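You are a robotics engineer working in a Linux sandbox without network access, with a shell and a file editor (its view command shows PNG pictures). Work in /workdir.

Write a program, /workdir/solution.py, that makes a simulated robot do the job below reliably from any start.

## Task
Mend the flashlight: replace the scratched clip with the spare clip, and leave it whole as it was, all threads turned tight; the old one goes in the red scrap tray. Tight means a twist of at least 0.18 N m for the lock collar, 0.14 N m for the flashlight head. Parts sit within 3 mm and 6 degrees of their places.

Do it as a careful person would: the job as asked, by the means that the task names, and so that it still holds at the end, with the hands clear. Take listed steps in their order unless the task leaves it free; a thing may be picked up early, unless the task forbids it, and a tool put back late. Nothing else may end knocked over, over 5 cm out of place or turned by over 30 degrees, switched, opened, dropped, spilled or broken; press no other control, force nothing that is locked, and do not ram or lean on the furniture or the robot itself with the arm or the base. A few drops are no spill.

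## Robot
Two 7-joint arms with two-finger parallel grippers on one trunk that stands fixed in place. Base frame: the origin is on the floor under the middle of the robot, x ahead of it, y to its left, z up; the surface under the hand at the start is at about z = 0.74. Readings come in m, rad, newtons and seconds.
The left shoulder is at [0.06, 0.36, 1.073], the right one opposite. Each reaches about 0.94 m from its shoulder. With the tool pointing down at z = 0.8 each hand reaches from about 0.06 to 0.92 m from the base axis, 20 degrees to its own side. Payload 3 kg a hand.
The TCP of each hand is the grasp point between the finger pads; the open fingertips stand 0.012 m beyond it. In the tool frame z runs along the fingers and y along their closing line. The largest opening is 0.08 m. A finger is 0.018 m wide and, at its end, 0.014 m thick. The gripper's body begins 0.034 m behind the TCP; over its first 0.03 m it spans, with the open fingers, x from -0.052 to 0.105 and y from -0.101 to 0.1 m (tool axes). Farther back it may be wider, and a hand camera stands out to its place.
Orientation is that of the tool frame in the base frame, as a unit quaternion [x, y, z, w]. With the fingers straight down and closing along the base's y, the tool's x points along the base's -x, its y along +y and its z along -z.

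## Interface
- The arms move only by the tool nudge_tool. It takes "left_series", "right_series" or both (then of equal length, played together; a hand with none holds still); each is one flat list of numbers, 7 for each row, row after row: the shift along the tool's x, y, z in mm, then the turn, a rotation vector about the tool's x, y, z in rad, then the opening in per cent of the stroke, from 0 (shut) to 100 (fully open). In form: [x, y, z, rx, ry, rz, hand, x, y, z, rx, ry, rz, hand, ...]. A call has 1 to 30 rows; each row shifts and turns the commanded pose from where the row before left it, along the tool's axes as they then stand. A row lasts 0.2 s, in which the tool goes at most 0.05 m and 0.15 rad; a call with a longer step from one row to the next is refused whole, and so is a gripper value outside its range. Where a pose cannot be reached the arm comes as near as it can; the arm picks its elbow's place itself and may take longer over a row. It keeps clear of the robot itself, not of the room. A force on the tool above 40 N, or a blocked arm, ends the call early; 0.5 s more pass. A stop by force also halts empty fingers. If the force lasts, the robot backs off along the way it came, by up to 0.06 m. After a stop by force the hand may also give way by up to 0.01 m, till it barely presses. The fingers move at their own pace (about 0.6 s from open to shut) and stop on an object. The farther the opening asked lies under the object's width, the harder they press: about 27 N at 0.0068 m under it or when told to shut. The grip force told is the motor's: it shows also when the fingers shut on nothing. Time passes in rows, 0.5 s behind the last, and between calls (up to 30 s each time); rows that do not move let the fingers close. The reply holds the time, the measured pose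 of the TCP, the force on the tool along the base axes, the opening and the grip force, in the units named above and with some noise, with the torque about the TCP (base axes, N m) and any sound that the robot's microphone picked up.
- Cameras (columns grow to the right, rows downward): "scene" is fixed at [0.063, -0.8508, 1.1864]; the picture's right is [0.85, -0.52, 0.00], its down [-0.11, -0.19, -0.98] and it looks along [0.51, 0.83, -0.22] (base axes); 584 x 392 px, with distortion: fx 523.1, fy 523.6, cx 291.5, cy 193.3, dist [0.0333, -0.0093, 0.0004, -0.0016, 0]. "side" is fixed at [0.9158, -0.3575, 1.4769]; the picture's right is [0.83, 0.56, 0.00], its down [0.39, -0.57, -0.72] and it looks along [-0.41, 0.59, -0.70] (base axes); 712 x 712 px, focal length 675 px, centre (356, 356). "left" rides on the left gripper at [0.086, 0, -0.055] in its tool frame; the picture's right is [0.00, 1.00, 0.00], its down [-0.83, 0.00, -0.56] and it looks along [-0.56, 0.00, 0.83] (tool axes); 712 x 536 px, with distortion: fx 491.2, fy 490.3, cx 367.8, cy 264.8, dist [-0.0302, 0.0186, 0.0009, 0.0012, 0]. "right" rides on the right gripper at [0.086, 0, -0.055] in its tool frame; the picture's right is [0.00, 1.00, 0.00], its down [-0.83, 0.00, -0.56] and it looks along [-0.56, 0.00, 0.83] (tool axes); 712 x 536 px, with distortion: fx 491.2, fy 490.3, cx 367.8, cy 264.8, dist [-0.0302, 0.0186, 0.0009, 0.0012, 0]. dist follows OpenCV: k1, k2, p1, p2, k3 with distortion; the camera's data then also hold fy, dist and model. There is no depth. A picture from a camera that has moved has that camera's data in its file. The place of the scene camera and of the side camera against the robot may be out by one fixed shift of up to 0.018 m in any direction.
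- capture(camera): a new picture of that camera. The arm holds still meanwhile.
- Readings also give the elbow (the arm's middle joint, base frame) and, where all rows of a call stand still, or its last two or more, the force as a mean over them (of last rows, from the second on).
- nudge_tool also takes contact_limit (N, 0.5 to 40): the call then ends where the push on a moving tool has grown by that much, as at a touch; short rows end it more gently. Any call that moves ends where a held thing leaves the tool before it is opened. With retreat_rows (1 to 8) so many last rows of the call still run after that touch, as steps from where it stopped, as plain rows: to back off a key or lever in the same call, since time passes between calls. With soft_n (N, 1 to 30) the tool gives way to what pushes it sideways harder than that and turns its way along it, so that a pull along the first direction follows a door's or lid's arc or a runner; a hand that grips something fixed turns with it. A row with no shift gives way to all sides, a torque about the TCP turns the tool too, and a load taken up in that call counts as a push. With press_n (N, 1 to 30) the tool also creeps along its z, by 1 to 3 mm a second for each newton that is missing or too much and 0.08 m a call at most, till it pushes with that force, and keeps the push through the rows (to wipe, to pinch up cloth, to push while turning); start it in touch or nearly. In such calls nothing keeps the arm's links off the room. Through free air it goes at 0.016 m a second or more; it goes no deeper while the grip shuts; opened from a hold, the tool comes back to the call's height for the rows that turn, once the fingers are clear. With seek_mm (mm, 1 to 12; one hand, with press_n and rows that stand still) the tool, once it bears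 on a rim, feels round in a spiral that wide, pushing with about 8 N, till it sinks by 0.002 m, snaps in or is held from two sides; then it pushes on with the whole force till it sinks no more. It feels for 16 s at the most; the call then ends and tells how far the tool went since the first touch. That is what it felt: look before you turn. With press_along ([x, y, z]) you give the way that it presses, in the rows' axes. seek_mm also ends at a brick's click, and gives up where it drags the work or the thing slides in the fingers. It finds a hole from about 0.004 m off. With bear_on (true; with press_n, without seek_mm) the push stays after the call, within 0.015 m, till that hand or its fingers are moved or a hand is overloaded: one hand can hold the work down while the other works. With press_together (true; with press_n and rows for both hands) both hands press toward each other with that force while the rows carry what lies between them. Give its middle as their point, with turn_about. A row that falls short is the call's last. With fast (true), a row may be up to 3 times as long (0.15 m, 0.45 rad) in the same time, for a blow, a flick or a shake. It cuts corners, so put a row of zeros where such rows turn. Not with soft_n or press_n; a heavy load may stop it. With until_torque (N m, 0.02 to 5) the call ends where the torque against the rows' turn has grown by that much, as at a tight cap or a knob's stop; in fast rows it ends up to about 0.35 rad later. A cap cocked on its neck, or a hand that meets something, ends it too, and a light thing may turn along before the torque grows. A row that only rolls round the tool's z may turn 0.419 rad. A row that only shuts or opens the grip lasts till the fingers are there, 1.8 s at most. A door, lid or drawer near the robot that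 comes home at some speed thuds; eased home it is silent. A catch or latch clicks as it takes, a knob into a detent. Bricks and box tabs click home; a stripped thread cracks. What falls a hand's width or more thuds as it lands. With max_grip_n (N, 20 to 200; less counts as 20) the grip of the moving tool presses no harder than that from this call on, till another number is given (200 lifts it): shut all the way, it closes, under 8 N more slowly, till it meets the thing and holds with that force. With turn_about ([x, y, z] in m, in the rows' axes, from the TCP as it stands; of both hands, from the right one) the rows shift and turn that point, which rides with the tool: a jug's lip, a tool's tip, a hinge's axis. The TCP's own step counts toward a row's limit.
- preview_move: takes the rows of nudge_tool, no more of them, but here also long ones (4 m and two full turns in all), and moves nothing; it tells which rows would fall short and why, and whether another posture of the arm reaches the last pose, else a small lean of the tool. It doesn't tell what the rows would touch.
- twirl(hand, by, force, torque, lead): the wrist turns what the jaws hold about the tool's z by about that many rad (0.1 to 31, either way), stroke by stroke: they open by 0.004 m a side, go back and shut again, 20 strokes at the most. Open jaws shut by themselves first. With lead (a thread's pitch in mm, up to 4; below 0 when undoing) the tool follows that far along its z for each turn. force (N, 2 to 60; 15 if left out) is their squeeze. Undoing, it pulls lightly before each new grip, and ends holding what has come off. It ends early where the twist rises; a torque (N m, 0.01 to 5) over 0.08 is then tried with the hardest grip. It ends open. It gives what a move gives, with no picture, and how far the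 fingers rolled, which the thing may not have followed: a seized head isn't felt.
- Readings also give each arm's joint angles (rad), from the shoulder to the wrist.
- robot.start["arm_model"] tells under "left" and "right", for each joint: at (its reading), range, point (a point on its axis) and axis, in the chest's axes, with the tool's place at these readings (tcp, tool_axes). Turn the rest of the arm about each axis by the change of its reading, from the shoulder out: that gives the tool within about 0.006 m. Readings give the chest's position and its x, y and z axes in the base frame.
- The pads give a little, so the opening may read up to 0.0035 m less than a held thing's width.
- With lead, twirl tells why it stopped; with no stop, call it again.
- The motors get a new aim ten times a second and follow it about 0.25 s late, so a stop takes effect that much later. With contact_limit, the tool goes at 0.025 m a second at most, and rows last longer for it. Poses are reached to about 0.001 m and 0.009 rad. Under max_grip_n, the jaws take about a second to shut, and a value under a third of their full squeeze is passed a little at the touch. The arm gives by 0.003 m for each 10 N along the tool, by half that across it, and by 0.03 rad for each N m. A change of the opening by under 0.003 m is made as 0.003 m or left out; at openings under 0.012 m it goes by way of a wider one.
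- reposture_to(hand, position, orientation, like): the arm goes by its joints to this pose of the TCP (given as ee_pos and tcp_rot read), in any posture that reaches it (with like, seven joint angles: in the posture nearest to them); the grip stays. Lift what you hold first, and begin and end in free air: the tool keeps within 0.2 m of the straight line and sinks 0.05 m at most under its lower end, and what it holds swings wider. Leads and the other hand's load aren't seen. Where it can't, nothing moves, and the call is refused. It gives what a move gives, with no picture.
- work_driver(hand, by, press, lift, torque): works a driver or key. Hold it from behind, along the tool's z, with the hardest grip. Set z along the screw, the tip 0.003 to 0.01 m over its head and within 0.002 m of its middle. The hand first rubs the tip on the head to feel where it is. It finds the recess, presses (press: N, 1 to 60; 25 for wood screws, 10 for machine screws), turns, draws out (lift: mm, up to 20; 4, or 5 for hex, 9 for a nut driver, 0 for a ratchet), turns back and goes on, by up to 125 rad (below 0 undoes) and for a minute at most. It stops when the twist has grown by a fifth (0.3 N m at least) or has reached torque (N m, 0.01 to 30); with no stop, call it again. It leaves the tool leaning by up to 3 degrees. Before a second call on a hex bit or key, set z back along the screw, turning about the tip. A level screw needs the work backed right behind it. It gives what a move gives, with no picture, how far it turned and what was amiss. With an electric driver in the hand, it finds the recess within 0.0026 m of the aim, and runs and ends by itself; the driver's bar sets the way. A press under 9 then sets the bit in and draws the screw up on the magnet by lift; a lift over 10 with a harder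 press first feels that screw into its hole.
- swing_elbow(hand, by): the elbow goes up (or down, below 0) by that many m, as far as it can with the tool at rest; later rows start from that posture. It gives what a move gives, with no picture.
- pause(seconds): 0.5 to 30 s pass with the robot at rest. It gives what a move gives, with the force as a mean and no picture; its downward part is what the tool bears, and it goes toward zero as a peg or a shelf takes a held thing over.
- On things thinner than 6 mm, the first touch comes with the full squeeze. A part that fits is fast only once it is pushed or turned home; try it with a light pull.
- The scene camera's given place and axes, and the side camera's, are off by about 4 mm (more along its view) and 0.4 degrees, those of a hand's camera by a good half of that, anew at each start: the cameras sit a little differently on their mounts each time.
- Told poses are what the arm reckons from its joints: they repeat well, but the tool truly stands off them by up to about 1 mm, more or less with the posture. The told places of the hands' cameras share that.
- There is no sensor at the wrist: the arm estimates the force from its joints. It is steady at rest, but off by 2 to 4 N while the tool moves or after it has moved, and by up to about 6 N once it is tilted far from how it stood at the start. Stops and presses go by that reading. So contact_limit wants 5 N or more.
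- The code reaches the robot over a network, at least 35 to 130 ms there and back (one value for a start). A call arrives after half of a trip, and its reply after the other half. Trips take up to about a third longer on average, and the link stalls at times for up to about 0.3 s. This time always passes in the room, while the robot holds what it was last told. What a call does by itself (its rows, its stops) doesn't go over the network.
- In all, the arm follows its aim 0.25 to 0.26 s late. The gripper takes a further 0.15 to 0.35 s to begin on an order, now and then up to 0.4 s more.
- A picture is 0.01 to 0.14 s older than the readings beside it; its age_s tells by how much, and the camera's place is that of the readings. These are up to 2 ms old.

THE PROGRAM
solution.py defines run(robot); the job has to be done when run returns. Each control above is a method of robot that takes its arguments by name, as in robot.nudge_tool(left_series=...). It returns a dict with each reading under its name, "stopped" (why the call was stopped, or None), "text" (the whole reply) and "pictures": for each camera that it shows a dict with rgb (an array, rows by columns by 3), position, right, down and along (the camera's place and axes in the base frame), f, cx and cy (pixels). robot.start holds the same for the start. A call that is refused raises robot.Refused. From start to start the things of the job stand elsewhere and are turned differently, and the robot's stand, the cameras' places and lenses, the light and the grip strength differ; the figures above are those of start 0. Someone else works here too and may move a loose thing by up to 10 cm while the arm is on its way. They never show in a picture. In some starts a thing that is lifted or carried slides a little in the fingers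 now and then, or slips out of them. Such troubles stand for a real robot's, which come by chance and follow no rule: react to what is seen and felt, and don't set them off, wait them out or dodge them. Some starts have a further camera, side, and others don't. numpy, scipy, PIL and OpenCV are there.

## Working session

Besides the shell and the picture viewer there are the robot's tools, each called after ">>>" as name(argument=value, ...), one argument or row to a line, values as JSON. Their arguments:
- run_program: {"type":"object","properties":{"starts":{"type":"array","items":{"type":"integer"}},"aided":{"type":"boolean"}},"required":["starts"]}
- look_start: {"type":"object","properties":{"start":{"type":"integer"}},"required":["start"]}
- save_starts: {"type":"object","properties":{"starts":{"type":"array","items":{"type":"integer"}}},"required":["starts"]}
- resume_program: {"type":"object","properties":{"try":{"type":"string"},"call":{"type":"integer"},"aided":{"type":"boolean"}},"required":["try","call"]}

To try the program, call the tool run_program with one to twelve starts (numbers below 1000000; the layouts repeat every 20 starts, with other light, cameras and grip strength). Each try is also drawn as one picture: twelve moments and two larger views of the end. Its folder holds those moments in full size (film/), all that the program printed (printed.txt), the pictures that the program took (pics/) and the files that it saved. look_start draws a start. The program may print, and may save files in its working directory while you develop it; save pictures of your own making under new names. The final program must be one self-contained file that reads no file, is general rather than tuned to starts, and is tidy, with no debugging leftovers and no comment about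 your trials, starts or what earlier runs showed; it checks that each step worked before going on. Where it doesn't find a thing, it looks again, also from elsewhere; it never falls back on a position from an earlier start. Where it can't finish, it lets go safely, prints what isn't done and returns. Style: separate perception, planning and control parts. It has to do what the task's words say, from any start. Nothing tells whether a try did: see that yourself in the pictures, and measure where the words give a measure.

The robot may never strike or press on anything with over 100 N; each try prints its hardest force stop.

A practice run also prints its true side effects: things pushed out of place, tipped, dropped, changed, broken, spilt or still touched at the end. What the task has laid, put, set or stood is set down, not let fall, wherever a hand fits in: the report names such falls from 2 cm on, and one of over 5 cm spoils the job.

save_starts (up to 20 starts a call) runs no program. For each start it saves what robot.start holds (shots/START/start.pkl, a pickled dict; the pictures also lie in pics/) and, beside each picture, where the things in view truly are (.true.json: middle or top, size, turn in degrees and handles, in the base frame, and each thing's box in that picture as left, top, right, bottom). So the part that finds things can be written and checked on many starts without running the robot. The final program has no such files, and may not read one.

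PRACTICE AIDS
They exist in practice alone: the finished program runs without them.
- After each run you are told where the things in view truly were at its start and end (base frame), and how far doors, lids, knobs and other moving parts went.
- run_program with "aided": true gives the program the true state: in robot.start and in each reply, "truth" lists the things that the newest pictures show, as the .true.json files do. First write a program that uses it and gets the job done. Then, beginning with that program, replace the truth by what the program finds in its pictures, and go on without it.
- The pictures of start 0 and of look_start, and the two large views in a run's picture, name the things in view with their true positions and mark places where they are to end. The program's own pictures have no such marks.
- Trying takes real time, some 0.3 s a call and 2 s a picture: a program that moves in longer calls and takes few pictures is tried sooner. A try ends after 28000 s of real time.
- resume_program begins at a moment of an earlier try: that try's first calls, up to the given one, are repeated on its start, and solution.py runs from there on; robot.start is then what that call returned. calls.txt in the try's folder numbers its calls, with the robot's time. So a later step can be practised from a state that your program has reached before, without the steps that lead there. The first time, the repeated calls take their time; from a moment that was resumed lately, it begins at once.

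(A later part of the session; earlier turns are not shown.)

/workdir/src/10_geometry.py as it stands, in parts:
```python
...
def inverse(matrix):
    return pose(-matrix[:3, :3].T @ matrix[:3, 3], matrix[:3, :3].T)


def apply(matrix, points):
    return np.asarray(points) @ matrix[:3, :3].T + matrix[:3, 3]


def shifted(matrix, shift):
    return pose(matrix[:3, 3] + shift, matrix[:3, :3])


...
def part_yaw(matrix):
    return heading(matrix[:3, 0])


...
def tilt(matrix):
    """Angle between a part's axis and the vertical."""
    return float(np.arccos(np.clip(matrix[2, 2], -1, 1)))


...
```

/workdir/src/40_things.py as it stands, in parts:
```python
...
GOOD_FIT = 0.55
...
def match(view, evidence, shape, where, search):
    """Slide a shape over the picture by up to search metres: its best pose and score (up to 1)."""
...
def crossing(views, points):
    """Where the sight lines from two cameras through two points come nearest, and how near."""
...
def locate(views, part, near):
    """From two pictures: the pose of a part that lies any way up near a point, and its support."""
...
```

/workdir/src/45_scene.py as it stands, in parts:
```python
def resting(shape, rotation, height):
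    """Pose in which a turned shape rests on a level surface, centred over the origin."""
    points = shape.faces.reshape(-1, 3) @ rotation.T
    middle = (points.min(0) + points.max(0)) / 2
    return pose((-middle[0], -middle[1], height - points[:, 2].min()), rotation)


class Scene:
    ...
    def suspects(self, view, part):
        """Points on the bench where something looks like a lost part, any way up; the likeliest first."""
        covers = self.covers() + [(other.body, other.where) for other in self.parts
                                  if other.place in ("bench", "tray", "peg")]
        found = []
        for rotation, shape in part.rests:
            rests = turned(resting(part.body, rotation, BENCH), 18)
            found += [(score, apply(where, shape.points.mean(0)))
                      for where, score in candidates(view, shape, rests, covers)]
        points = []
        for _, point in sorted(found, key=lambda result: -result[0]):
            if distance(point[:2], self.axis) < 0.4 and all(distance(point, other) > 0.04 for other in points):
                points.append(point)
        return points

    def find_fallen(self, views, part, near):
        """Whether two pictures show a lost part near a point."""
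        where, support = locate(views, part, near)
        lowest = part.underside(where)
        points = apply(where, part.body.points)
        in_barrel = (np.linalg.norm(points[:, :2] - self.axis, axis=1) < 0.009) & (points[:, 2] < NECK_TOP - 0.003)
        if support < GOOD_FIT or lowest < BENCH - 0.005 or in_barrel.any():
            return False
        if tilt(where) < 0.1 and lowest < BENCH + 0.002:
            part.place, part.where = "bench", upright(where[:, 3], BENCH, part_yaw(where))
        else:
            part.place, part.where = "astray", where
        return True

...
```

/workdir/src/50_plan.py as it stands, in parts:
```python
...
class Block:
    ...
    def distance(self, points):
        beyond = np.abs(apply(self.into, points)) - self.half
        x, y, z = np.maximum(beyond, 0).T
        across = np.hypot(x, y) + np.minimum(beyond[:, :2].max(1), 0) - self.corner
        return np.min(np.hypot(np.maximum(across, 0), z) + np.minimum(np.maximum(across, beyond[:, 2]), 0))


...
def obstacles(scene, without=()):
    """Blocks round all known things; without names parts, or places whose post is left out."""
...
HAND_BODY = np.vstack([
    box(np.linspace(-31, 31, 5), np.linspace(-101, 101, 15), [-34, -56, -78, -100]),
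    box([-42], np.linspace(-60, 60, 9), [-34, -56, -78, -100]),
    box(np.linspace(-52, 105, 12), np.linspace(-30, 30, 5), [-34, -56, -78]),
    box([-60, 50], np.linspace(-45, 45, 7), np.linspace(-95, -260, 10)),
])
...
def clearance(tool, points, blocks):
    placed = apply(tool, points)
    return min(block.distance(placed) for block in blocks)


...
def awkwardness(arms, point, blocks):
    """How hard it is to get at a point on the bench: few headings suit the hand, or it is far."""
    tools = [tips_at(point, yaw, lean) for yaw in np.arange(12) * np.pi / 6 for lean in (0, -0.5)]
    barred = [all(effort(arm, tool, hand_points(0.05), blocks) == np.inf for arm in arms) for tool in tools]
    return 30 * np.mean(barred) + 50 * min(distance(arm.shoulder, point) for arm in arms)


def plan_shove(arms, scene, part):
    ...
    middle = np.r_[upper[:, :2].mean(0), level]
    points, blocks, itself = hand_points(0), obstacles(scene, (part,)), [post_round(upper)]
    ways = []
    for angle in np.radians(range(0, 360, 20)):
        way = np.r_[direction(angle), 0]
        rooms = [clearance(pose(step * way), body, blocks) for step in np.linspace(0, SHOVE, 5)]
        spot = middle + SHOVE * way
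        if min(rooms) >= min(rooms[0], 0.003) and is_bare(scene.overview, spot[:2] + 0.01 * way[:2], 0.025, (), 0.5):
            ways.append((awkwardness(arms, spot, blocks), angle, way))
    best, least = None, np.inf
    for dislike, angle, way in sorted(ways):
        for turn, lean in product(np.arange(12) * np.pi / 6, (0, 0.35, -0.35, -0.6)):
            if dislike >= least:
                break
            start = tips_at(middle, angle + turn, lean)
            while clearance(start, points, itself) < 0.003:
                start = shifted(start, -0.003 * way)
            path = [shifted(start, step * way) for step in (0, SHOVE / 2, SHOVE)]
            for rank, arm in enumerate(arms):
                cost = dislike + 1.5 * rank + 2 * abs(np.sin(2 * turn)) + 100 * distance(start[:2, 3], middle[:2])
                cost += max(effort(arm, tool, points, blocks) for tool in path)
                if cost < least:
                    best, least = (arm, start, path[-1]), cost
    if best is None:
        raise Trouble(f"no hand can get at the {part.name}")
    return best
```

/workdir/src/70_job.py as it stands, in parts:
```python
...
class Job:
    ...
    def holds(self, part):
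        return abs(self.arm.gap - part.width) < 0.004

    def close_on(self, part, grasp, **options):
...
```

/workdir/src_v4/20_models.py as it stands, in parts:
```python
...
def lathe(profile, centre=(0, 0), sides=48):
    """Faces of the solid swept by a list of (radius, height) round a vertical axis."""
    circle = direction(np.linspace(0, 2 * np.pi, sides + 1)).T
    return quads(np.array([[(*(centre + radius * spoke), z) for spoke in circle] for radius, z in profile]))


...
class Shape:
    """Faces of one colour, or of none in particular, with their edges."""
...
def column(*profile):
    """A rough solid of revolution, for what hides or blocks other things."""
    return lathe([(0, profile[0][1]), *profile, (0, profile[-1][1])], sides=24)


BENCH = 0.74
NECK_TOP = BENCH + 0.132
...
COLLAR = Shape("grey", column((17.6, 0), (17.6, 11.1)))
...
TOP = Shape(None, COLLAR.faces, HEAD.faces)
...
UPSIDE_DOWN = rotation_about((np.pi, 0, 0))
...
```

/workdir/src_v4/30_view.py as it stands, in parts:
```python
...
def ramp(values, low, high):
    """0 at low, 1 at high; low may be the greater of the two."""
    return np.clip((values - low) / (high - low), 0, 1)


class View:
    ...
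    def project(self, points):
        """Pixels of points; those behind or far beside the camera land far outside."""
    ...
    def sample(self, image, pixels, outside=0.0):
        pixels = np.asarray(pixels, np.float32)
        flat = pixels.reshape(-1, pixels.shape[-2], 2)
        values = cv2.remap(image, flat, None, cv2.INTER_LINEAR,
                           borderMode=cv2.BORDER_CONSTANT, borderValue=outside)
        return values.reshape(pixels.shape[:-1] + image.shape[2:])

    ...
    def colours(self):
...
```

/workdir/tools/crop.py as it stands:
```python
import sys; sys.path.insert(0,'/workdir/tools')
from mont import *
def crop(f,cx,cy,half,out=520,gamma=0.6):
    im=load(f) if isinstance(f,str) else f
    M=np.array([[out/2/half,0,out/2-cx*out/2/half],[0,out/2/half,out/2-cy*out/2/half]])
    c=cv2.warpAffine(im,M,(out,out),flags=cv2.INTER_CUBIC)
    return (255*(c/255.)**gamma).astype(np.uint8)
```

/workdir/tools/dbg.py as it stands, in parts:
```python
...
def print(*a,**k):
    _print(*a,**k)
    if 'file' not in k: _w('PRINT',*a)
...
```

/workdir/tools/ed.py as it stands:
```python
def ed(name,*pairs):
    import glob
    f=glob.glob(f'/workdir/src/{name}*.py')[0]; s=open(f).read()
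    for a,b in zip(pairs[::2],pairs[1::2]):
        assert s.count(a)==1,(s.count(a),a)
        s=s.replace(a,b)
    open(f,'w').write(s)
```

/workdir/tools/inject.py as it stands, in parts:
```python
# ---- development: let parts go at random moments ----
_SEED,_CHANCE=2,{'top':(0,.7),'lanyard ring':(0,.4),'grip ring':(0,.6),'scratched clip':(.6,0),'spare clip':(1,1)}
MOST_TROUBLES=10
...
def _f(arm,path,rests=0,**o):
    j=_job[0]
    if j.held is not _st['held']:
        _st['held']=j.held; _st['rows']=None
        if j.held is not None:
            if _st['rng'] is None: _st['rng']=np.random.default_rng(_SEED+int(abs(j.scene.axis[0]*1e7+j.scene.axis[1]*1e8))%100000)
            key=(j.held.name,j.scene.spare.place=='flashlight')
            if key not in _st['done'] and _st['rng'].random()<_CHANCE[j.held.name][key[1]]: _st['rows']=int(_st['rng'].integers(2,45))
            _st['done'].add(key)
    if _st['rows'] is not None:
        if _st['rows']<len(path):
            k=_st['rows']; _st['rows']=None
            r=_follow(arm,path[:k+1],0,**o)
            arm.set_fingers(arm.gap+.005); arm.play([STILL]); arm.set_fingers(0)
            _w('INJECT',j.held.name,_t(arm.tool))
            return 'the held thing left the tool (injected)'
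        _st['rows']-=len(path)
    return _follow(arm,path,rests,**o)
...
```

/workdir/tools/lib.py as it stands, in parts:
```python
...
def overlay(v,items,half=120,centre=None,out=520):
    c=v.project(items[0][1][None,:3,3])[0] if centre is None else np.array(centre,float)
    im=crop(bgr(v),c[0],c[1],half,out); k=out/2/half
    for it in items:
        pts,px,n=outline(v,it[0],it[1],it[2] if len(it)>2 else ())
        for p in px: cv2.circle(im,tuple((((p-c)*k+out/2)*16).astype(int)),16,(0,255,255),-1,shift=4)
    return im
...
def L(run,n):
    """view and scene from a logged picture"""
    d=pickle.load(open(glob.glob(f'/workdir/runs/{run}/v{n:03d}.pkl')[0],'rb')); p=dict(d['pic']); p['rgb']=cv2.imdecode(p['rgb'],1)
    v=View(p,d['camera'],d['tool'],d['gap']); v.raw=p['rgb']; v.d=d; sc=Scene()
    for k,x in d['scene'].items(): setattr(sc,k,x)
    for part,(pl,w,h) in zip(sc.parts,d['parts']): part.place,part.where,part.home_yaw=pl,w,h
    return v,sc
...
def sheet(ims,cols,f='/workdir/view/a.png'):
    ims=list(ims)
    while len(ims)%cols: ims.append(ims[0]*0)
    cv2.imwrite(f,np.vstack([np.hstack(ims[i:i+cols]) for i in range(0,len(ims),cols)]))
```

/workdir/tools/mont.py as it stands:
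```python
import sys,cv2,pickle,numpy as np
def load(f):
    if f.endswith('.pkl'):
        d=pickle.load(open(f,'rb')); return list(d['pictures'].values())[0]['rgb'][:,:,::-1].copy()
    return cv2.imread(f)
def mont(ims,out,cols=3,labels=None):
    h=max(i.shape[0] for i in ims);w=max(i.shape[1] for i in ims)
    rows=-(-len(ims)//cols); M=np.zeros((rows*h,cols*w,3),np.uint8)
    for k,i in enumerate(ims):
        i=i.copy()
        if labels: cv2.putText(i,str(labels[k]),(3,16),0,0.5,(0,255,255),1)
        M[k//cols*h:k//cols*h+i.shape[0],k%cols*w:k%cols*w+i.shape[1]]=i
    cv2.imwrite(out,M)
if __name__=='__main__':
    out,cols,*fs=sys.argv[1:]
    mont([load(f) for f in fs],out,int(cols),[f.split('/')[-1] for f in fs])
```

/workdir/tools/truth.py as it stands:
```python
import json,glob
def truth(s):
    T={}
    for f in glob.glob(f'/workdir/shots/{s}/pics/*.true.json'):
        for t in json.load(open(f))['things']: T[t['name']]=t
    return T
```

```bash
cd /workdir/tools; cat > t53.py <<'E'
from lib import *
import json
ims=[]
for n in (72,73,95,96,119,120):
    v,sc=L('027_start57',n); t=v.d['truth'].get('flashlight head'); print(n,t, v.d['truth'].get('lock collar'))
    if t: ims.append(overlay(v,[],half=150,centre=v.project(np.array(t['centre'])[None])[0],out=400))
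sheet(ims,3)
names={}
for s in range(20):
    best={}
    for f in glob.glob(f'/workdir/shots/{s}/**/*.true.json',recursive=True):
        d=json.load(open(f)); d=d if isinstance(d,list) else d.get('things',d)
        for t in d:
            best[t['name']]=t
    b=best.get('flashlight barrel')
    if b:
        c=b.get('centre') or b.get('top')
        print(s,[(n,round(1000*distance((t.get('centre') or t.get('top'))[:2],c[:2]))) for n,t in best.items() if distance((t.get('centre') or t.get('top'))[:2],c[:2])>.05])
E
python3 t53.py
```

```text
72 {'name': 'flashlight head', 'centre': [0.651, 0.186, 0.753], 'size': [0.041, 0.039, 0.027], 'yaw': 136.0, 'tilt': 180, 'foot_top_z': [0.74, 0.767]} {'name': 'lock collar', 'centre': [0.651, 0.186, 0.77], 'size': [0.036, 0.034, 0.017], 'yaw': 137.0, 'tilt': 180, 'foot_top_z': [0.761, 0.778]}
73 {'name': 'flashlight head', 'centre': [0.651, 0.186, 0.753], 'size': [0.041, 0.039, 0.027], 'yaw': 136.0, 'tilt': 180, 'foot_top_z': [0.74, 0.767]} {'name': 'lock collar', 'centre': [0.651, 0.186, 0.77], 'size': [0.036, 0.034, 0.017], 'yaw': 137.0, 'tilt': 180, 'foot_top_z': [0.761, 0.778]}
95 {'name': 'flashlight head', 'centre': [0.651, 0.186, 0.753], 'size': [0.041, 0.039, 0.027], 'yaw': 136.0, 'tilt': 180, 'foot_top_z': [0.74, 0.767]} {'name': 'lock collar', 'centre': [0.651, 0.186, 0.77], 'size': [0.036, 0.034, 0.017], 'yaw': 137.0, 'tilt': 180, 'foot_top_z': [0.761, 0.778]}
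96 {'name': 'flashlight head', 'centre': [0.651, 0.186, 0.753], 'size': [0.041, 0.039, 0.027], 'yaw': 136.0, 'tilt': 180, 'foot_top_z': [0.74, 0.767]} {'name': 'lock collar', 'centre': [0.651, 0.186, 0.77], 'size': [0.036, 0.034, 0.017], 'yaw': 137.0, 'tilt': 180, 'foot_top_z': [0.761, 0.778]}
119 {'name': 'flashlight head', 'centre': [0.651, 0.186, 0.753], 'size': [0.041, 0.039, 0.027], 'yaw': 136.0, 'tilt': 180, 'foot_top_z': [0.74, 0.767]} {'name': 'lock collar', 'centre': [0.651, 0.186, 0.77], 'size': [0.036, 0.034, 0.017], 'yaw': 137.0, 'tilt': 180, 'foot_top_z': [0.761, 0.778]}
120 {'name': 'flashlight head', 'centre': [0.651, 0.186, 0.753], 'size': [0.041, 0.039, 0.027], 'yaw': 136.0, 'tilt': 180, 'foot_top_z': [0.74, 0.767]} {'name': 'lock collar', 'centre': [0.651, 0.186, 0.77], 'size': [0.036, 0.034, 0.017], 'yaw': 137.0, 'tilt': 180, 'foot_top_z': [0.761, 0.778]}
0 [('spare clip', 131), ('red scrap tray', 178), ('scrap tray', 178), ('clip peg', 132), ('plinth', 414)]
1 [('spare clip', 212), ('red scrap tray', 125), ('clip peg', 212), ('scrap tray', 125), ('short ruler', 564), ('plinth', 478)]
2 [('spare clip', 106), ('red scrap tray', 178), ('scrap tray', 178)]
3 [('spare clip', 236), ('red scrap tray', 178), ('scrap tray', 178), ('clip peg', 236)]
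4 [('spare clip', 181), ('red scrap tray', 101)]
5 [('spare clip', 115), ('red scrap tray', 121), ('scrap tray', 121)]
6 [('spare clip', 145), ('red scrap tray', 90), ('clip peg', 143), ('scrap tray', 90)]
7 [('spare clip', 174), ('red scrap tray', 178), ('scrap tray', 178), ('clip peg', 175)]
8 [('spare clip', 202), ('red scrap tray', 178), ('scrap tray', 178), ('clip peg', 204)]
9 [('spare clip', 139), ('red scrap tray', 178)]
10 [('spare clip', 162), ('red scrap tray', 178), ('short ruler', 564), ('scrap tray', 178), ('plinth', 478), ('clip peg', 162)]
11 [('spare clip', 171), ('red scrap tray', 107), ('scrap tray', 107), ('clip peg', 172)]
12 [('spare clip', 91), ('red scrap tray', 156), ('scrap tray', 156)]
13 [('spare clip', 175), ('red scrap tray', 169), ('scrap tray', 169)]
14 [('spare clip', 231), ('red scrap tray', 123), ('clip peg', 231)]
15 [('spare clip', 134), ('red scrap tray', 133), ('scrap tray', 133), ('clip peg', 133)]
16 [('spare clip', 213), ('red scrap tray', 178), ('scrap tray', 178), ('clip peg', 213)]
17 [('spare clip', 173), ('red scrap tray', 98), ('clip peg', 173)]
18 [('spare clip', 150), ('red scrap tray', 178), ('scrap tray', 178), ('clip peg', 152)]
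19 [('spare clip', 138), ('red scrap tray', 102), ('clip peg', 139), ('scrap tray', 102)]
```

View /workdir/view/a.png

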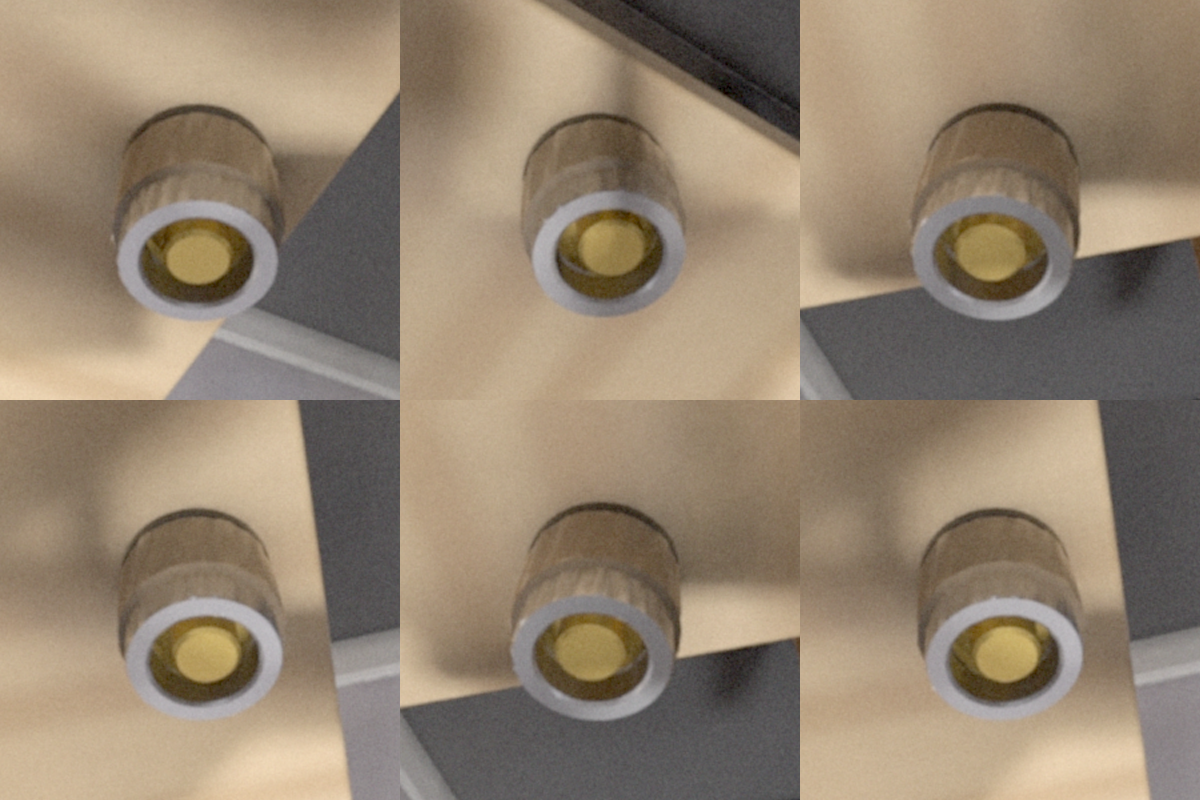

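```bash
cd /workdir/tools; python3 - <<'E'
from ed import ed
ed('20','THREAD_DRAG = np.radians(1) ','THREAD_DRAG = np.radians(1.5) ',
 'COLLAR = Shape("grey", column((17.6, 0), (17.6, 11.1)))\n','COLLAR = Shape("grey", column((17.6, 0), (17.6, 11.1)))\nCOLLAR_FACE = Shape("grey", lathe([(12.4, 0), (17.6, 0)]))\n')
ed('45','(UPSIDE_DOWN, COLLAR)]','(UPSIDE_DOWN, COLLAR_FACE)]',
 'best, most = None, 0.38','best, most = None, 0.28','if support > most + 0.05:','if support > most + 0.15:')
E
cat > t54.py <<'E'
from lib import *
import os,re
names={'top':'flashlight head'}
for d in sorted(glob.glob('/workdir/runs/02[57]_*')):
    run=os.path.basename(d); n=None; last=None
    for l in open(d+'/log.txt'):
        if ' look v' in l: n=int(l.split()[1][1:])
        if l.strip().startswith("locate ('top"):
            m=re.match(r"\s*locate \('(.*?)', '\[(.*?)\] y(.*?) t(.*?)', (.*?)\)",l); p=np.array(m[2].split(),float)/1000
            if float(m[5])<.37 or n>110: continue
            (v1,sc),(v2,_)=L(run,n-1),L(run,n); t=v2.d['truth'].get('flashlight head')
            near=crossing([v1,v2],[apply(v.tool,(0,0,.075)) for v in (v1,v2)])[0] if 0 else apply(v2.tool,(0,0,.075))
            if t and distance(t['centre'],p)<.04: near=np.array(t['centre'])+(.004,-.004,.008)
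            elif p[2]>.73: near=p+(0,0,.0)
            else: continue
            w,s=locate([v1,v2],sc.top,near)
            pts=apply(w,TOP.points)
            pen=min(b.distance(pts) for b in obstacles(sc,(sc.top,)))
            print(run[4:],n,'was',m[5],m[4],'now %.2f t%.0f'%(s,np.degrees(tilt(w))),'err',t and round(1000*distance(apply(w,(0,0,.0245)),t['centre'])),'r %.0f'%(1000*distance(w[:2,3],sc.axis)),'low %.0f'%(1000*(pts[:,2].min()-BENCH)),'pen %.0f'%(1000*pen),flush=True)
E
python3 t54.py
```

```text
start10 13 was 0.53 95.1 now 0.77 t90 err 1 r 81 low -0 pen 22
start10 15 was 0.65 100.0 now 0.73 t96 err 105 r 4 low -5 pen -20
start10 20 was 0.56 92.4 now 0.82 t90 err 1 r 80 low -1 pen 22
start3 13 was 0.84 0.3 now 0.84 t0 err 1 r 110 low -0 pen 35
start5 60 was 0.83 0.3 now 0.83 t0 err 0 r 103 low 0 pen 28
start48 51 was 0.38 90.8 now 0.39 t85 err 289 r 154 low -7 pen -19
start48 53 was 0.79 89.8 now 0.79 t90 err 1 r 133 low -1 pen 57
start48 59 was 0.4 82.7 now 0.39 t86 err 215 r 154 low -7 pen -19
start48 61 was 0.63 89.3 now 0.62 t89 err 1 r 109 low -1 pen 24
start48 67 was 0.61 90.2 now 0.61 t90 err 1 r 115 low -1 pen 31
start48 73 was 0.87 0.5 now 0.87 t1 err 1 r 127 low -0 pen 65
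start54 62 was 0.77 89.8 now 0.79 t90 err 1 r 95 low -1 pen 22
start55 60 was 0.92 90.0 now 0.92 t90 err 1 r 100 low -1 pen 45
start55 66 was 0.84 1.0 now 0.83 t1 err 1 r 138 low 0 pen 67
start56 56 was 0.58 89.2 now 0.64 t91 err 169 r 14 low -5 pen -22
start56 64 was 0.8 89.8 now 0.79 t90 err 1 r 189 low -1 pen 93
start56 71 was 0.85 0.7 now 0.84 t1 err 1 r 112 low -0 pen 46
start57 63 was 0.65 100.5 now 0.45 t15 err 638 r 414 low -16 pen 82
start57 73 was 0.38 84.4 now 0.57 t179 err 1 r 222 low 1 pen 120
start57 75 was 0.64 90.4 now 0.55 t89 err 195 r 52 low -4 pen -12
start57 82 was 0.5 91.1 now 0.37 t94 err 246 r 35 low -17 pen -13
start57 85 was 0.41 91.1 now 0.39 t91 err 257 r 60 low 1 pen -12
start57 94 was 0.41 81.4 now 0.40 t87 err 226 r 95 low -2 pen 52
start57 96 was 0.4 92.9 now 0.60 t180 err 1 r 222 low 1 pen 120
start57 98 was 0.37 89.3 now 0.40 t84 err 219 r 62 low 45 pen 6
start57 100 was 0.69 91.1 now 0.50 t89 err 253 r 54 low 2 pen -13
start57 103 was 0.67 86.0 now 0.70 t86 err 185 r 45 low 2 pen -4
start57 108 was 0.57 92.0 now 0.57 t92 err 228 r 92 low -3 pen 51
```

```bash
cd /workdir/tools; cat > t54.py <<'E'
from lib import *
import os,re
names={'top':'flashlight head'}
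for d in sorted(glob.glob('/workdir/runs/02[567]_*')):
    run=os.path.basename(d); n=None; last=None
    for l in open(d+'/log.txt'):
        if ' look v' in l: n=int(l.split()[1][1:])
        if l.strip().startswith("locate ("):
            m=re.match(r"\s*locate \('(.*?)', '\[(.*?)\] y(.*?) t(.*?)', (.*?)\)",l); p=np.array(m[2].split(),float)/1000
            if float(m[5])<.5 or n>104 or run[-2:] in('36','38','39','50','51') and n>62: continue
            (v1,sc),(v2,_)=L(run,n-1),L(run,n); t=v2.d['truth'].get(names.get(m[1],m[1])); part=[q for q in sc.parts if q.name==m[1]][0]
            if t and distance(t['centre'],p)<.04: near=np.array(t['centre'])+(.004,-.004,.008)
            elif p[2]>.73: near=p+(0,0,.0)
            else: continue
            w,s=locate([v1,v2],part,near)
            pts=apply(w,part.body.points)
            pen=min(b.distance(pts) for b in obstacles(sc,(part,)))
            col=[np.mean([v.sample(v.colours[c],v.project(pts)).mean() for v in (v1,v2)]) for c in ('red','blue')]
            print(run[4:],n,m[1][:5],'now %.2f t%.0f'%(s,np.degrees(tilt(w))),'err',t and round(1000*distance(w[:3,3],t['centre'])),'r %.0f'%(1000*distance(w[:2,3],sc.axis)),'low %.0f'%(1000*(pts[:,2].min()-BENCH)),'pen %.0f'%(1000*pen),'red %.2f blue %.2f'%tuple(col),flush=True)
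E
python3 t54.py
```

```text
start10 13 top now 0.77 t90 err 25 r 81 low -0 pen 22 red 0.00 blue 0.00
start10 15 top now 0.73 t96 err 106 r 4 low -5 pen -20 red 0.00 blue 0.33
start10 20 top now 0.82 t90 err 25 r 80 low -1 pen 22 red 0.00 blue 0.00
start3 13 top now 0.84 t0 err 25 r 110 low -0 pen 35 red 0.00 blue 0.00
start5 60 top now 0.83 t0 err 25 r 103 low 0 pen 28 red 0.00 blue 0.00
start35 52 top now 0.84 t0 err 25 r 110 low 0 pen 34 red 0.00 blue 0.00
start38 51 top now 0.81 t1 err 25 r 110 low -0 pen 35 red 0.00 blue 0.00
start38 57 top now 0.80 t1 err 26 r 110 low -1 pen 35 red 0.00 blue 0.00
start39 36 spare now 0.87 t179 err 25 r 213 low 1 pen 34 red 0.00 blue 0.00
start39 41 spare now 0.87 t179 err 26 r 213 low 0 pen 34 red 0.00 blue 0.00
start39 46 spare now 0.87 t179 err 26 r 213 low -0 pen 34 red 0.00 blue 0.00
start39 51 spare now 0.86 t179 err 25 r 213 low 0 pen 34 red 0.00 blue 0.00
start39 56 spare now 0.85 t179 err 25 r 213 low 1 pen 34 red 0.00 blue 0.00
start39 61 spare now 0.85 t179 err 25 r 213 low 0 pen 34 red 0.00 blue 0.00
start41 51 top now 0.84 t1 err 25 r 110 low -0 pen 36 red 0.00 blue 0.00
start41 57 top now 0.84 t0 err 25 r 110 low -0 pen 36 red 0.00 blue 0.00
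start42 47 top now 0.80 t0 err 25 r 109 low -0 pen 34 red 0.00 blue 0.00
start43 51 top now 0.82 t1 err 25 r 109 low -0 pen 33 red 0.00 blue 0.00
start46 43 lanya now 0.89 t1 err 5 r 155 low -0 pen 75 red 0.00 blue 0.00
start47 31 scrat now 0.79 t56 err 25 r 237 low -2 pen 3 red 0.00 blue 0.00
start47 43 scrat now 0.77 t57 err 26 r 237 low -1 pen 19 red 0.00 blue 0.00
start47 61 lanya now 0.98 t1 err 6 r 105 low -0 pen 43 red 0.00 blue 0.00
start48 53 top now 0.79 t90 err 24 r 133 low -1 pen 57 red 0.00 blue 0.00
start48 61 top now 0.62 t89 err 24 r 109 low -1 pen 24 red 0.00 blue 0.00
start48 67 top now 0.61 t90 err 25 r 115 low -1 pen 31 red 0.00 blue 0.00
start48 73 top now 0.87 t1 err 25 r 127 low -0 pen 65 red 0.00 blue 0.00
start50 31 scrat now 0.64 t85 err 26 r 172 low -1 pen -8 red 0.05 blue 0.00
start50 43 scrat now 0.57 t91 err 25 r 171 low 1 pen -8 red 0.02 blue 0.00
start50 51 scrat now 0.57 t91 err 25 r 171 low 2 pen -8 red 0.02 blue 0.00
start50 59 scrat now 0.63 t91 err 25 r 171 low 2 pen -8 red 0.02 blue 0.00
start51 40 scrat now 0.38 t154 err 30 r 119 low -2 pen -8 red 0.08 blue 0.00
start51 48 scrat now 0.53 t3 err 28 r 133 low -53 pen -7 red 0.00 blue 0.00
start51 50 scrat now 0.77 t179 err 24 r 133 low 2 pen -5 red 0.00 blue 0.00
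start51 58 scrat now 0.57 t9 err 27 r 161 low -50 pen 2 red 0.00 blue 0.00
start51 60 scrat now 0.65 t3 err 544 r 413 low -32 pen 5 red 0.00 blue 0.00
start51 62 scrat now 0.72 t167 err 26 r 161 low 1 pen 0 red 0.00 blue 0.00
start52 32 spare now 0.91 t56 err 26 r 166 low -3 pen 23 red 0.00 blue 0.00
start52 37 spare now 0.91 t90 err 26 r 233 low 0 pen 84 red 0.00 blue 0.00
start54 62 top now 0.79 t90 err 24 r 95 low -1 pen 22 red 0.00 blue 0.00
start55 60 top now 0.92 t90 err 25 r 100 low -1 pen 45 red 0.00 blue 0.00
start55 66 top now 0.83 t1 err 25 r 138 low 0 pen 67 red 0.00 blue 0.00
start56 56 top now 0.64 t91 err 158 r 14 low -5 pen -22 red 0.00 blue 0.41
start56 64 top now 0.79 t90 err 25 r 189 low -1 pen 93 red 0.00 blue 0.00
start56 71 top now 0.84 t1 err 25 r 112 low -0 pen 46 red 0.00 blue 0.00
start57 36 grip  now 0.92 t2 err None r 180 low -0 pen 5 red 0.00 blue 0.00
start57 47 lanya now 0.86 t1 err 5 r 122 low 0 pen 25 red 0.00 blue 0.00
start57 63 top now 0.45 t15 err 637 r 414 low -16 pen 82 red 0.00 blue 0.00
start57 75 top now 0.55 t89 err 172 r 52 low -4 pen -12 red 0.00 blue 0.52
start57 82 top now 0.37 t94 err 236 r 35 low -17 pen -13 red 0.00 blue 0.59
start57 100 top now 0.50 t89 err 271 r 54 low 2 pen -13 red 0.00 blue 0.39
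start57 103 top now 0.70 t86 err 181 r 45 low 2 pen -4 red 0.17 blue 0.12
```

```bash
cd /workdir; grep -h -o "STOP .*" runs/02[13567]_*/log.txt | sed 's/[0-9.]\+/N/g' | sort | uniq -c | sort -rn | head -20; grep -h -B1 -A3 "left the tool\|leaves" runs/026_start39/log.txt | cut -c1-220 | head -30; grep -h "left the tool" runs/026_start39/*.txt | head -3 | cut -c1-300
```

```text
    320 STOP the force on the tool changed by as much as was asked; the c 
     58 STOP the torque grew by the amount asked; the commanded pose is n 
      6 STOP the force on the tool changed by as much as was asked; the c ['stops so far: N, the hardest at N N']
      3 STOP the held thing left the tool; the commanded pose is now the  
      3 STOP the force on the tool passed its limit at N N (the readings ['stops so far: N, the hardest at N N']
      1 STOP the torque grew by the amount asked; the commanded pose is n ['stops so far: N, the hardest at N N']
      1 STOP the held thing left the tool; the commanded pose is now the  ['heard: thud']
#118 t238 l set_fingers<close_on<take [735.5 -118.1 824.8] y-17.9 l18.0 gap32.7 G27 Fz 2.3 Tz 0.04  
#119 t239 l lift<take [736.0 -117.9 843.9] y-17.9 l18.1 gap0.0 G2 Fz -0.8 Tz -0.01 STOP the held thing left the tool; the commanded pose is now the  
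PRINT Trying again: the left arm was stopped: stopped in row 4 (left hand): the held thing left the tool; the commanded pose is now the measured one.
#120 t240 l set_fingers<back_off [735.9 -118.0 843.8] y-17.9 l18.1 gap56.0 G0 Fz -0.8 Tz -0.01  
#121 t243 l retreat<back_off [735.8 -118.4 903.9] y-17.9 l18.1 gap56.0 G0 Fz -2.1 Tz -0.1  
#122 t245 l travel<look_down_on<search [754.0 20.8 952.1] y-0.3 l1.2 gap56.0 G0 Fz 1.3 Tz 0.02  
--
      choose_place ('flashlight', '[755.5 19.7 845.0] y0.9 t0.0', 'tool', '[754.6 19.4 853.5] y16.1 l18.1')
#135 t267 l travel<put_on_flashlight<put [736.4 -109.4 904.9] y-16.5 l18.3 gap0.0 G21 Fz 0.6 Tz 0.1 STOP the held thing left the tool; the commanded pose is now the  
PRINT Trying again: the left arm was stopped: stopped in row 4 (left hand): the held thing left the tool; the commanded pose is now the measured one.
#136 t268 l set_fingers<back_off [736.7 -109.4 905.3] y-16.5 l18.3 gap56.2 G0 Fz 0.5 Tz -0.1  
#137 t271 l retreat<back_off [736.1 -108.8 964.6] y-16.5 l18.3 gap56.2 G0 Fz -1.2 Tz -0.11  
#138 t274 l travel<look_down_on<search [754.6 19.7 952.5] y-0.4 l1.3 gap56.2 G0 Fz -0.6 Tz 0.11  
#119 t239 l lift<take [736.0 -117.9 843.9] y-17.9 l18.1 gap0.0 G2 Fz -0.8 Tz -0.01 STOP the held thing left the tool; the commanded pose is now the  
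PRINT Trying again: the left arm was stopped: stopped in row 4 (left hand): the held thing left the tool; the commanded pose is now the measured one.
#135 t267 l travel<put_on_flashlight<put [736.4 -109.4 904.9] y-16.5 l18.3 gap0.0 G21 Fz 0.6 Tz 0.1 STOP the held thing left the tool; the commanded pose is now the  
```

```bash
cd /workdir; grep -n "shove" runs/027_start47/log.txt | cut -c1-200 | head -20; cat tools/t46.py tools/t48.py; cat runs/027_start47/printed.txt | head -20
```

```text
211:      plan_shove ('scratched clip', 'right', '[687.2 -113.6 757.0] y90.0 l20.1', '[747.2 -113.6 757.0] y90.0 l20.1')
212:#126 t250 l travel<stand_aside<use<shove<take [400.5 420.6 1119.7] y-0.3 l0.1 gap56.1 G0 Fz 0.1 Tz -0.08  
213:#127 t256 r travel<look_down_on<look_round<calibrate<use<shove [667.7 -4.2 978.2] y-26.4 l11.7 gap79.9 G0 Fz -1.4 Tz 0.14  
214:#128 t259 r travel<look_down_on<look_round<calibrate<use<shove [741.4 109.0 939.1] y-33.3 l15.0 gap79.9 G0 Fz -1.7 Tz 0.16  
215:      look v033 #129 look_down_on<look_round<calibrate<use<shove<take 
216:#130 t263 r travel<look_down_on<look_round<calibrate<use<shove [746.7 113.7 905.0] y34.3 l17.2 gap79.9 G0 Fz -2.3 Tz 0.07  
217:      look v034 #131 look_down_on<look_round<calibrate<use<shove<take 
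218:#132 t267 r travel<look_down_on<look_round<calibrate<use<shove [740.6 109.7 938.6] y102.7 l14.8 gap79.9 G0 Fz -1.4 Tz 0.04  
219:      look v035 #133 look_down_on<look_round<calibrate<use<shove<take 
220:#134 t270 r travel<look_down_on<look_round<calibrate<use<shove [747.2 114.1 905.0] y173.5 l17.3 gap79.9 G0 Fz -1.6 Tz 0.19  
221:      look v036 #135 look_down_on<look_round<calibrate<use<shove<take 
223:#136 t273 r set_fingers<shove<take [747.3 114.1 905.1] y173.4 l17.3 gap0.0 G33 Fz -1.5 Tz 0.2  
224:#137 t277 r travel<shove<take [687.9 -113.8 801.3] y90.2 l20.3 gap0.0 G32 Fz -0.9 Tz 0.03  
225:#138 t279 r lower<shove<take [687.9 -114.3 757.5] y90.1 l20.3 gap0.0 G32 Fz -1.9 Tz 0.18  
226:#139 t282 r shove<take [747.0 -113.4 756.8] y90.2 l19.9 gap0.0 G33 Fz -2.5 Tz 0.08  
227:#140 t285 r retreat<shove<take [747.7 -113.3 817.2] y90.4 l19.9 gap0.0 G32 Fz -1.0 Tz -0.1  
228:#141 t286 r set_fingers<shove<take [747.2 -113.0 816.8] y90.3 l19.6 gap48.6 G0 Fz -1.7 Tz 0.17  
from t28 import *
rng=np.random.default_rng(1)
tot={}; times=[]
for run in ('023_start21','023_start28','023_start26'):
    v,sc=scene_of(run)
    arms=[FakeArm('left'),FakeArm('right')]; arms.sort(key=lambda a:distance(a.shoulder,sc.fixture[:3,3]))
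    for part,goal,ks in ((sc.grip,'flashlight',(0,)),(sc.top,'flashlight',(0,1)),(sc.spare,'flashlight',(0,2,3))):
      for k in ks:
        n=0
        while n<8:
          for p in sc.parts: p.place='lost'
          a=rng.uniform(0,2*np.pi); xy=sc.axis+rng.uniform(.05,.13)*direction(rng.uniform(0,6.28))
          part.where=upright(xy,0,a)@resting(part.body,part.rests[k][0],BENCH); part.place='astray'
          if clearance(part.where,part.body.points,obstacles(sc,(part,)))<.002: continue
          n+=1; res='loop'; trail=[]
          for s in range(4):
              trail.append(tuple(int(x) for x in (apply(part.where,part.body.points).mean(0)[:2]-sc.axis)*1000))
              if plan_pick(arms,sc,part,goal): res=s; break
              t0=time.process_time()
              try: arm,st,en=plan_shove(arms,sc,part)
              except Trouble: res='stuck'; break
              times.append(time.process_time()-t0)
              w=en[:3,3]-st[:3,3]; part.where=shifted(part.where,w/np.linalg.norm(w)*SHOVE)
          tot.setdefault((part.name,k),[]).append(res)
          if isinstance(res,str): print(run,part.name,k,res,trail)
for k,x in tot.items(): print(k,dict(Counter(x)))
print(np.percentile(times,[50,90,100]))
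from t28 import *
arms=[FakeArm('left'),FakeArm('right')]
v,sc=L('026_start39',37); sc.update(v)
a,s,e=plan_shove(arms,sc,sc.spare); print(a.side,s[:3,3].round(3),e[:3,3].round(3),show(s))
Trying again: the left arm was stopped: the held thing left the tool (injected).
Trying again: the spare clip met something above the neck.
Trying again: the left arm was stopped: the held thing left the tool (injected).
Trying again: the left arm was stopped: the held thing left the tool (injected).
The flashlight is mended.
```

```bash
cd /workdir/tools; cat > t55.py <<'E'
from lib import *
for n in (31,32,33,37,38,39,43):
    v,sc=L('027_start47',n); print(n,{k:(t.get('centre'),t.get('yaw'),t.get('size')) for k,t in v.d['truth'].items() if k in('clip peg','spare clip','scratched clip')},None if sc.peg is None else (sc.peg[:2,3].round(3),round(np.degrees(part_yaw(sc.peg)))))
ims=[]
for n in (31,32,39,43):
    v,sc=L('027_start47',n); ims.append(overlay(v,[],half=260 if n in(31,43) else 130,centre=v.project(np.array([[.72,-.09,.75]]))[0],out=500))
sheet(ims,2)
E
python3 t55.py; cat t28.py | head -40
```

```text
31 {'spare clip': ([0.798, -0.049, 0.79], -82.0, [0.035, 0.037, 0.06]), 'scratched clip': ([0.746, -0.104, 0.742], 120.0, [0.035, 0.037, 0.06]), 'clip peg': ([0.8, -0.049, 0.781], -82.0, [0.06, 0.06, 0.083])} (array([ 0.8  , -0.049]), 2)
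32 {'spare clip': ([0.798, -0.049, 0.79], -82.0, [0.035, 0.037, 0.06]), 'scratched clip': ([0.746, -0.104, 0.742], 120.0, [0.035, 0.037, 0.06]), 'clip peg': ([0.8, -0.049, 0.781], -82.0, [0.06, 0.06, 0.083])} (array([ 0.8  , -0.049]), 2)
33 {'spare clip': ([0.798, -0.049, 0.79], -82.0, [0.035, 0.037, 0.06]), 'scratched clip': ([0.746, -0.104, 0.742], 120.0, [0.035, 0.037, 0.06]), 'clip peg': ([0.8, -0.049, 0.781], -82.0, [0.06, 0.06, 0.083])} (array([ 0.8  , -0.049]), 2)
37 {'spare clip': ([0.814, -0.044, 0.79], -65.0, [0.035, 0.037, 0.06]), 'scratched clip': ([0.796, -0.108, 0.742], 112.0, [0.035, 0.037, 0.06]), 'clip peg': ([0.816, -0.043, 0.781], -64.0, [0.06, 0.06, 0.083])} (array([ 0.8  , -0.049]), 2)
38 {'spare clip': ([0.814, -0.044, 0.79], -65.0, [0.035, 0.037, 0.06]), 'scratched clip': ([0.796, -0.108, 0.742], 112.0, [0.035, 0.037, 0.06]), 'clip peg': ([0.816, -0.043, 0.781], -64.0, [0.06, 0.06, 0.083])} (array([ 0.815, -0.043]), 15)
39 {'spare clip': ([0.814, -0.044, 0.79], -65.0, [0.035, 0.037, 0.06]), 'scratched clip': ([0.796, -0.108, 0.742], 112.0, [0.035, 0.037, 0.06]), 'clip peg': ([0.816, -0.043, 0.781], -64.0, [0.06, 0.06, 0.083])} (array([ 0.815, -0.044]), 25)
43 {'spare clip': ([0.814, -0.044, 0.79], -65.0, [0.035, 0.037, 0.06]), 'scratched clip': ([0.796, -0.108, 0.742], 112.0, [0.035, 0.037, 0.06]), 'clip peg': ([0.816, -0.043, 0.781], -64.0, [0.06, 0.06, 0.083])} (array([ 0.815, -0.043]), 12)
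from t26 import *
from collections import Counter
def why(arm,tool,points,blocks):
    if not clears_bench(tool,points): return 'bench'
    reach = max(stretch(arm, tool), stretch(arm, raised(tool, 0.08)))
    slant = ramp(lean_of(tool), 0.45, MOST_LEAN); roll = wrist_roll(arm, tool)
    spare_roll = min(roll - WRIST_RANGE[0], WRIST_RANGE[1] - roll) - 0.25 * slant
    room=[b.distance(apply(tool,points)) for b in blocks]
    return '+'.join(n for n,c in (('reach',reach>.711),('roll',spare_roll<.12),('room%d'%np.argmin(room),min(room)<.001)) if c) or 'ok'
if __name__=='__main__':
  rng=np.random.default_rng(1)
  v,sc=scene_of('023_start21')
  arms=[FakeArm('left'),FakeArm('right')]
  for p in sc.parts[:4]: p.place='lost'
  for part,ks in ((sc.top,(1,)),(sc.old,(0,3,4))):
    for k in ks:
      part.where=upright(sc.axis+(-.1,.05),0,0)@resting(part.body,part.rests[k][0],BENCH); part.place='astray'
      points=hand_points(part.width+2*FINGER_ROOM)
      print(part.name,k,[(round(np.degrees(wrap(tool_yaw(part.where@g)))),round(np.degrees(lean_of(part.where@g))*np.sign(-(part.where@g)[2,0])),round((part.where@g)[2,3]-BENCH,3),len(set_downs(part,g,BENCH))) for g,_ in grasps(part) if clears_bench(part.where@g,points)])
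      for rep in range(6):
          a=rng.uniform(0,2*np.pi); xy=sc.axis+rng.uniform(.08,.13)*direction(rng.uniform(1.2,4))
          part.where=upright(xy,0,a)@resting(part.body,part.rests[k][0],BENCH)
          blocks=obstacles(sc,(part,part.place))
          print('  ',(xy-sc.axis).round(2),round(np.degrees(a)),[dict(Counter(why(arm,part.where@g,points,blocks) for g,_ in grasps(part))) for arm in arms])
      part.place='lost'
  print([ (i,inverse(b.into)[:3,3].round(2),b.half.round(3)) for i,b in enumerate(blocks)])
```

View /workdir/view/a.png

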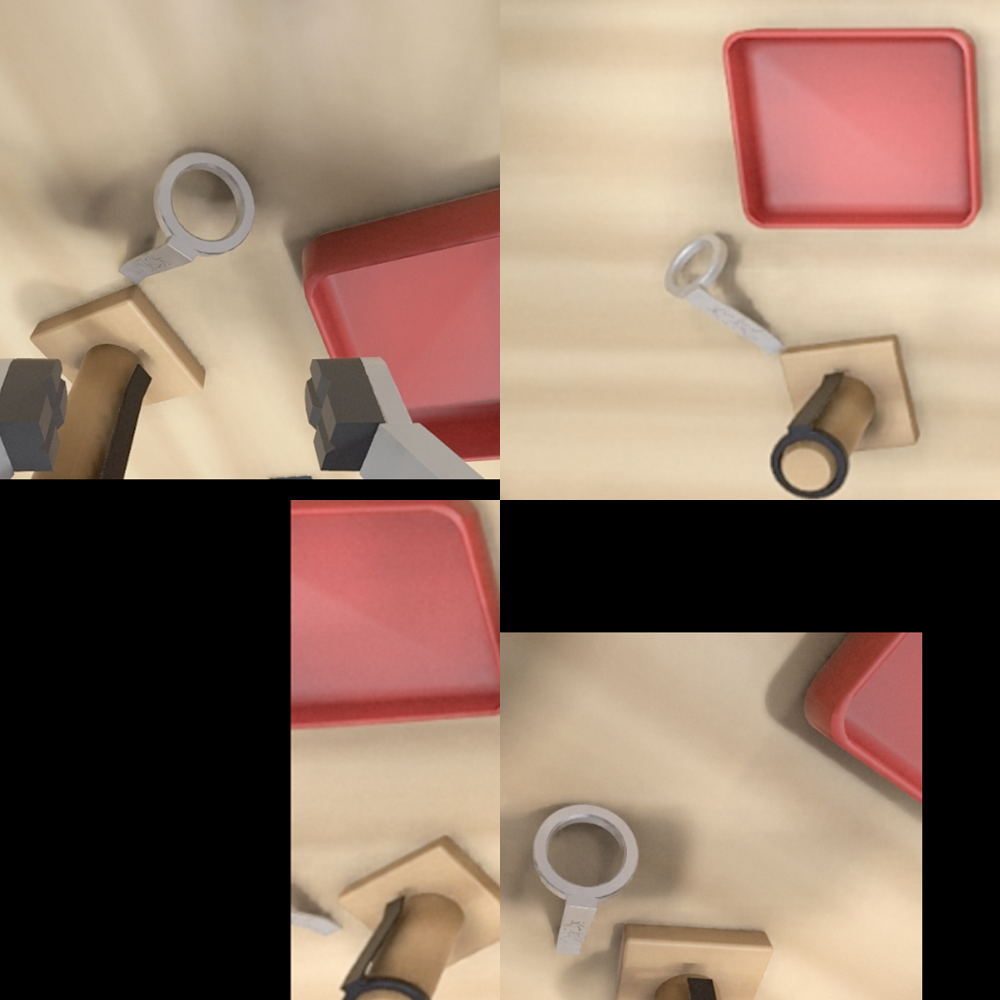

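```bash
cd /workdir/tools; python3 - <<'E'
from ed import ed
ed('50','''            ways.append((awkwardness(arms, spot, blocks), angle, way))''','''            ways.append((awkwardness(arms, spot, blocks) + 8 * ramp(min(rooms[1:]), 0.015, 0), angle, way))''',
'''            while clearance(start, points, itself) < 0.003:
                start = shifted(start, -0.003 * way)
''','''            while clearance(start, points[len(HAND_BODY):], itself) < 0.003:
                start = shifted(start, -0.003 * way)
            if clearance(start, HAND_BODY, itself) < 0.003:
                continue
''')
ed('45','''        points = apply(where, part.body.points)
        in_barrel = (np.linalg.norm(points[:, :2] - self.axis, axis=1) < 0.009) & (points[:, 2] < NECK_TOP - 0.003)
        if support < GOOD_FIT or lowest < BENCH - 0.005 or in_barrel.any():
            return False
''','''        x, y, z = np.abs(apply(inverse(self.fixture) @ where, part.body.points)).T
        in_barrel = (np.hypot(x, y) < 0.009) & (z < NECK_TOP - BENCH - 0.003)
        in_fixture = (np.maximum(x, y) < 0.029) & (z < 0.023)
        if support < GOOD_FIT or lowest < BENCH - 0.005 or np.any(in_barrel | in_fixture):
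            return False
''','distance(point[:2], self.axis) < 0.4 and all(distance(point, other) > 0.04 for other in points)','distance(point[:2], self.axis) < FALLING_RANGE and all(distance(point, other) > 0.04 for other in points)',
'def resting(shape','FALLING_RANGE = 0.32  # farther from the barrel, a look-alike is somebody else\'s thing\n\n\ndef resting(shape')
ed('70','''        return abs(self.arm.gap - part.width) < 0.004
''','''        return abs(self.arm.gap - part.width) < 0.004 and "left the tool" not in (self.arm.reading["stopped"] or "")
''')
import re
s=open('inject.py').read().replace("            return 'the held thing left the tool (injected)'","            arm.reading=dict(arm.reading,stopped='the held thing left the tool (injected)'); return arm.reading['stopped']").replace('_SEED,_CHANCE=2,','_SEED,_CHANCE=3,')
open('inject.py','w').write(s)
E
cat build.sh; timeout 550 python3 t46.py
```

```text
#!/bin/bash
# build.sh [extra files...] : concatenates src into solution.py
cd /workdir; python3 - "$@" <<'P'
import glob,sys
open('solution.py','w').write('\n\n\n'.join(open(f).read().strip('\n') for f in sorted(glob.glob('src/[1-9]*.py'))+sys.argv[1:])+'\n')
P
python3 -m py_compile solution.py && wc -l solution.py
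023_start21 grip ring 0 stuck [(88, -10)]
023_start21 grip ring 0 stuck [(61, -11)]
023_start21 grip ring 0 stuck [(85, -49)]
023_start21 grip ring 0 stuck [(60, -81)]
023_start21 top 0 stuck [(34, -95)]
023_start21 top 0 stuck [(90, -50)]
023_start21 top 1 stuck [(36, -92)]
023_start21 spare clip 0 stuck [(85, -64)]
023_start21 spare clip 0 stuck [(73, 26)]
023_start21 spare clip 0 stuck [(56, 57)]
023_start21 spare clip 2 stuck [(78, -10)]
023_start21 spare clip 2 stuck [(77, -32)]
023_start21 spare clip 2 stuck [(92, 7)]
023_start21 spare clip 3 stuck [(125, 3)]
023_start21 spare clip 3 stuck [(46, 51)]
023_start21 spare clip 3 stuck [(103, -15)]
023_start21 spare clip 3 stuck [(-75, -96)]
023_start21 spare clip 3 stuck [(109, 34)]
023_start21 spare clip 3 stuck [(51, 26)]
023_start28 grip ring 0 stuck [(96, 20)]
023_start28 grip ring 0 stuck [(74, 10)]
023_start28 grip ring 0 stuck [(72, 41)]
023_start28 top 0 stuck [(73, 47)]
023_start28 top 0 stuck [(97, 19)]
023_start28 top 0 stuck [(97, -57)]
023_start28 top 1 stuck [(127, 1)]
023_start28 top 1 stuck [(32, -91), (92, -91)]
023_start28 top 1 stuck [(32, -66)]
023_start28 spare clip 0 stuck [(75, 9)]
023_start28 spare clip 0 stuck [(-70, -5)]
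023_start28 spare clip 0 stuck [(129, -20)]
023_start28 spare clip 2 stuck [(58, 43)]
023_start28 spare clip 2 stuck [(122, -33)]
023_start28 spare clip 2 stuck [(79, -14)]
023_start28 spare clip 3 stuck [(88, 3)]
023_start28 spare clip 3 stuck [(114, 58)]
023_start28 spare clip 3 stuck [(37, 46)]
023_start26 top 0 stuck [(-15, -74)]
023_start26 top 1 stuck [(2, -123)]
023_start26 spare clip 2 stuck [(-56, -11)]
023_start26 spare clip 2 stuck [(107, -45)]
023_start26 spare clip 2 stuck [(70, -22)]
023_start26 spare clip 2 stuck [(-59, -74)]
023_start26 spare clip 3 stuck [(-31, -78)]
023_start26 spare clip 3 stuck [(49, 50)]
023_start26 spare clip 3 stuck [(21, -118), (-24, -79)]
023_start26 spare clip 3 stuck [(-66, -40), (-20, -79)]
('grip ring', 0) {0: 17, 'stuck': 7}
('top', 0) {0: 18, 'stuck': 6}
('top', 1) {0: 15, 1: 4, 'stuck': 5}
('spare clip', 0) {1: 4, 0: 14, 'stuck': 6}
('spare clip', 2) {1: 3, 0: 7, 'stuck': 10, 2: 3, 3: 1}
('spare clip', 3) {'stuck': 13, 0: 10, 1: 1}
[1.33532271 1.93383928 1.98514524]
```

```bash
cd /workdir; tools/build.sh tools/dbg.py
```

```text
2027 solution.py
```

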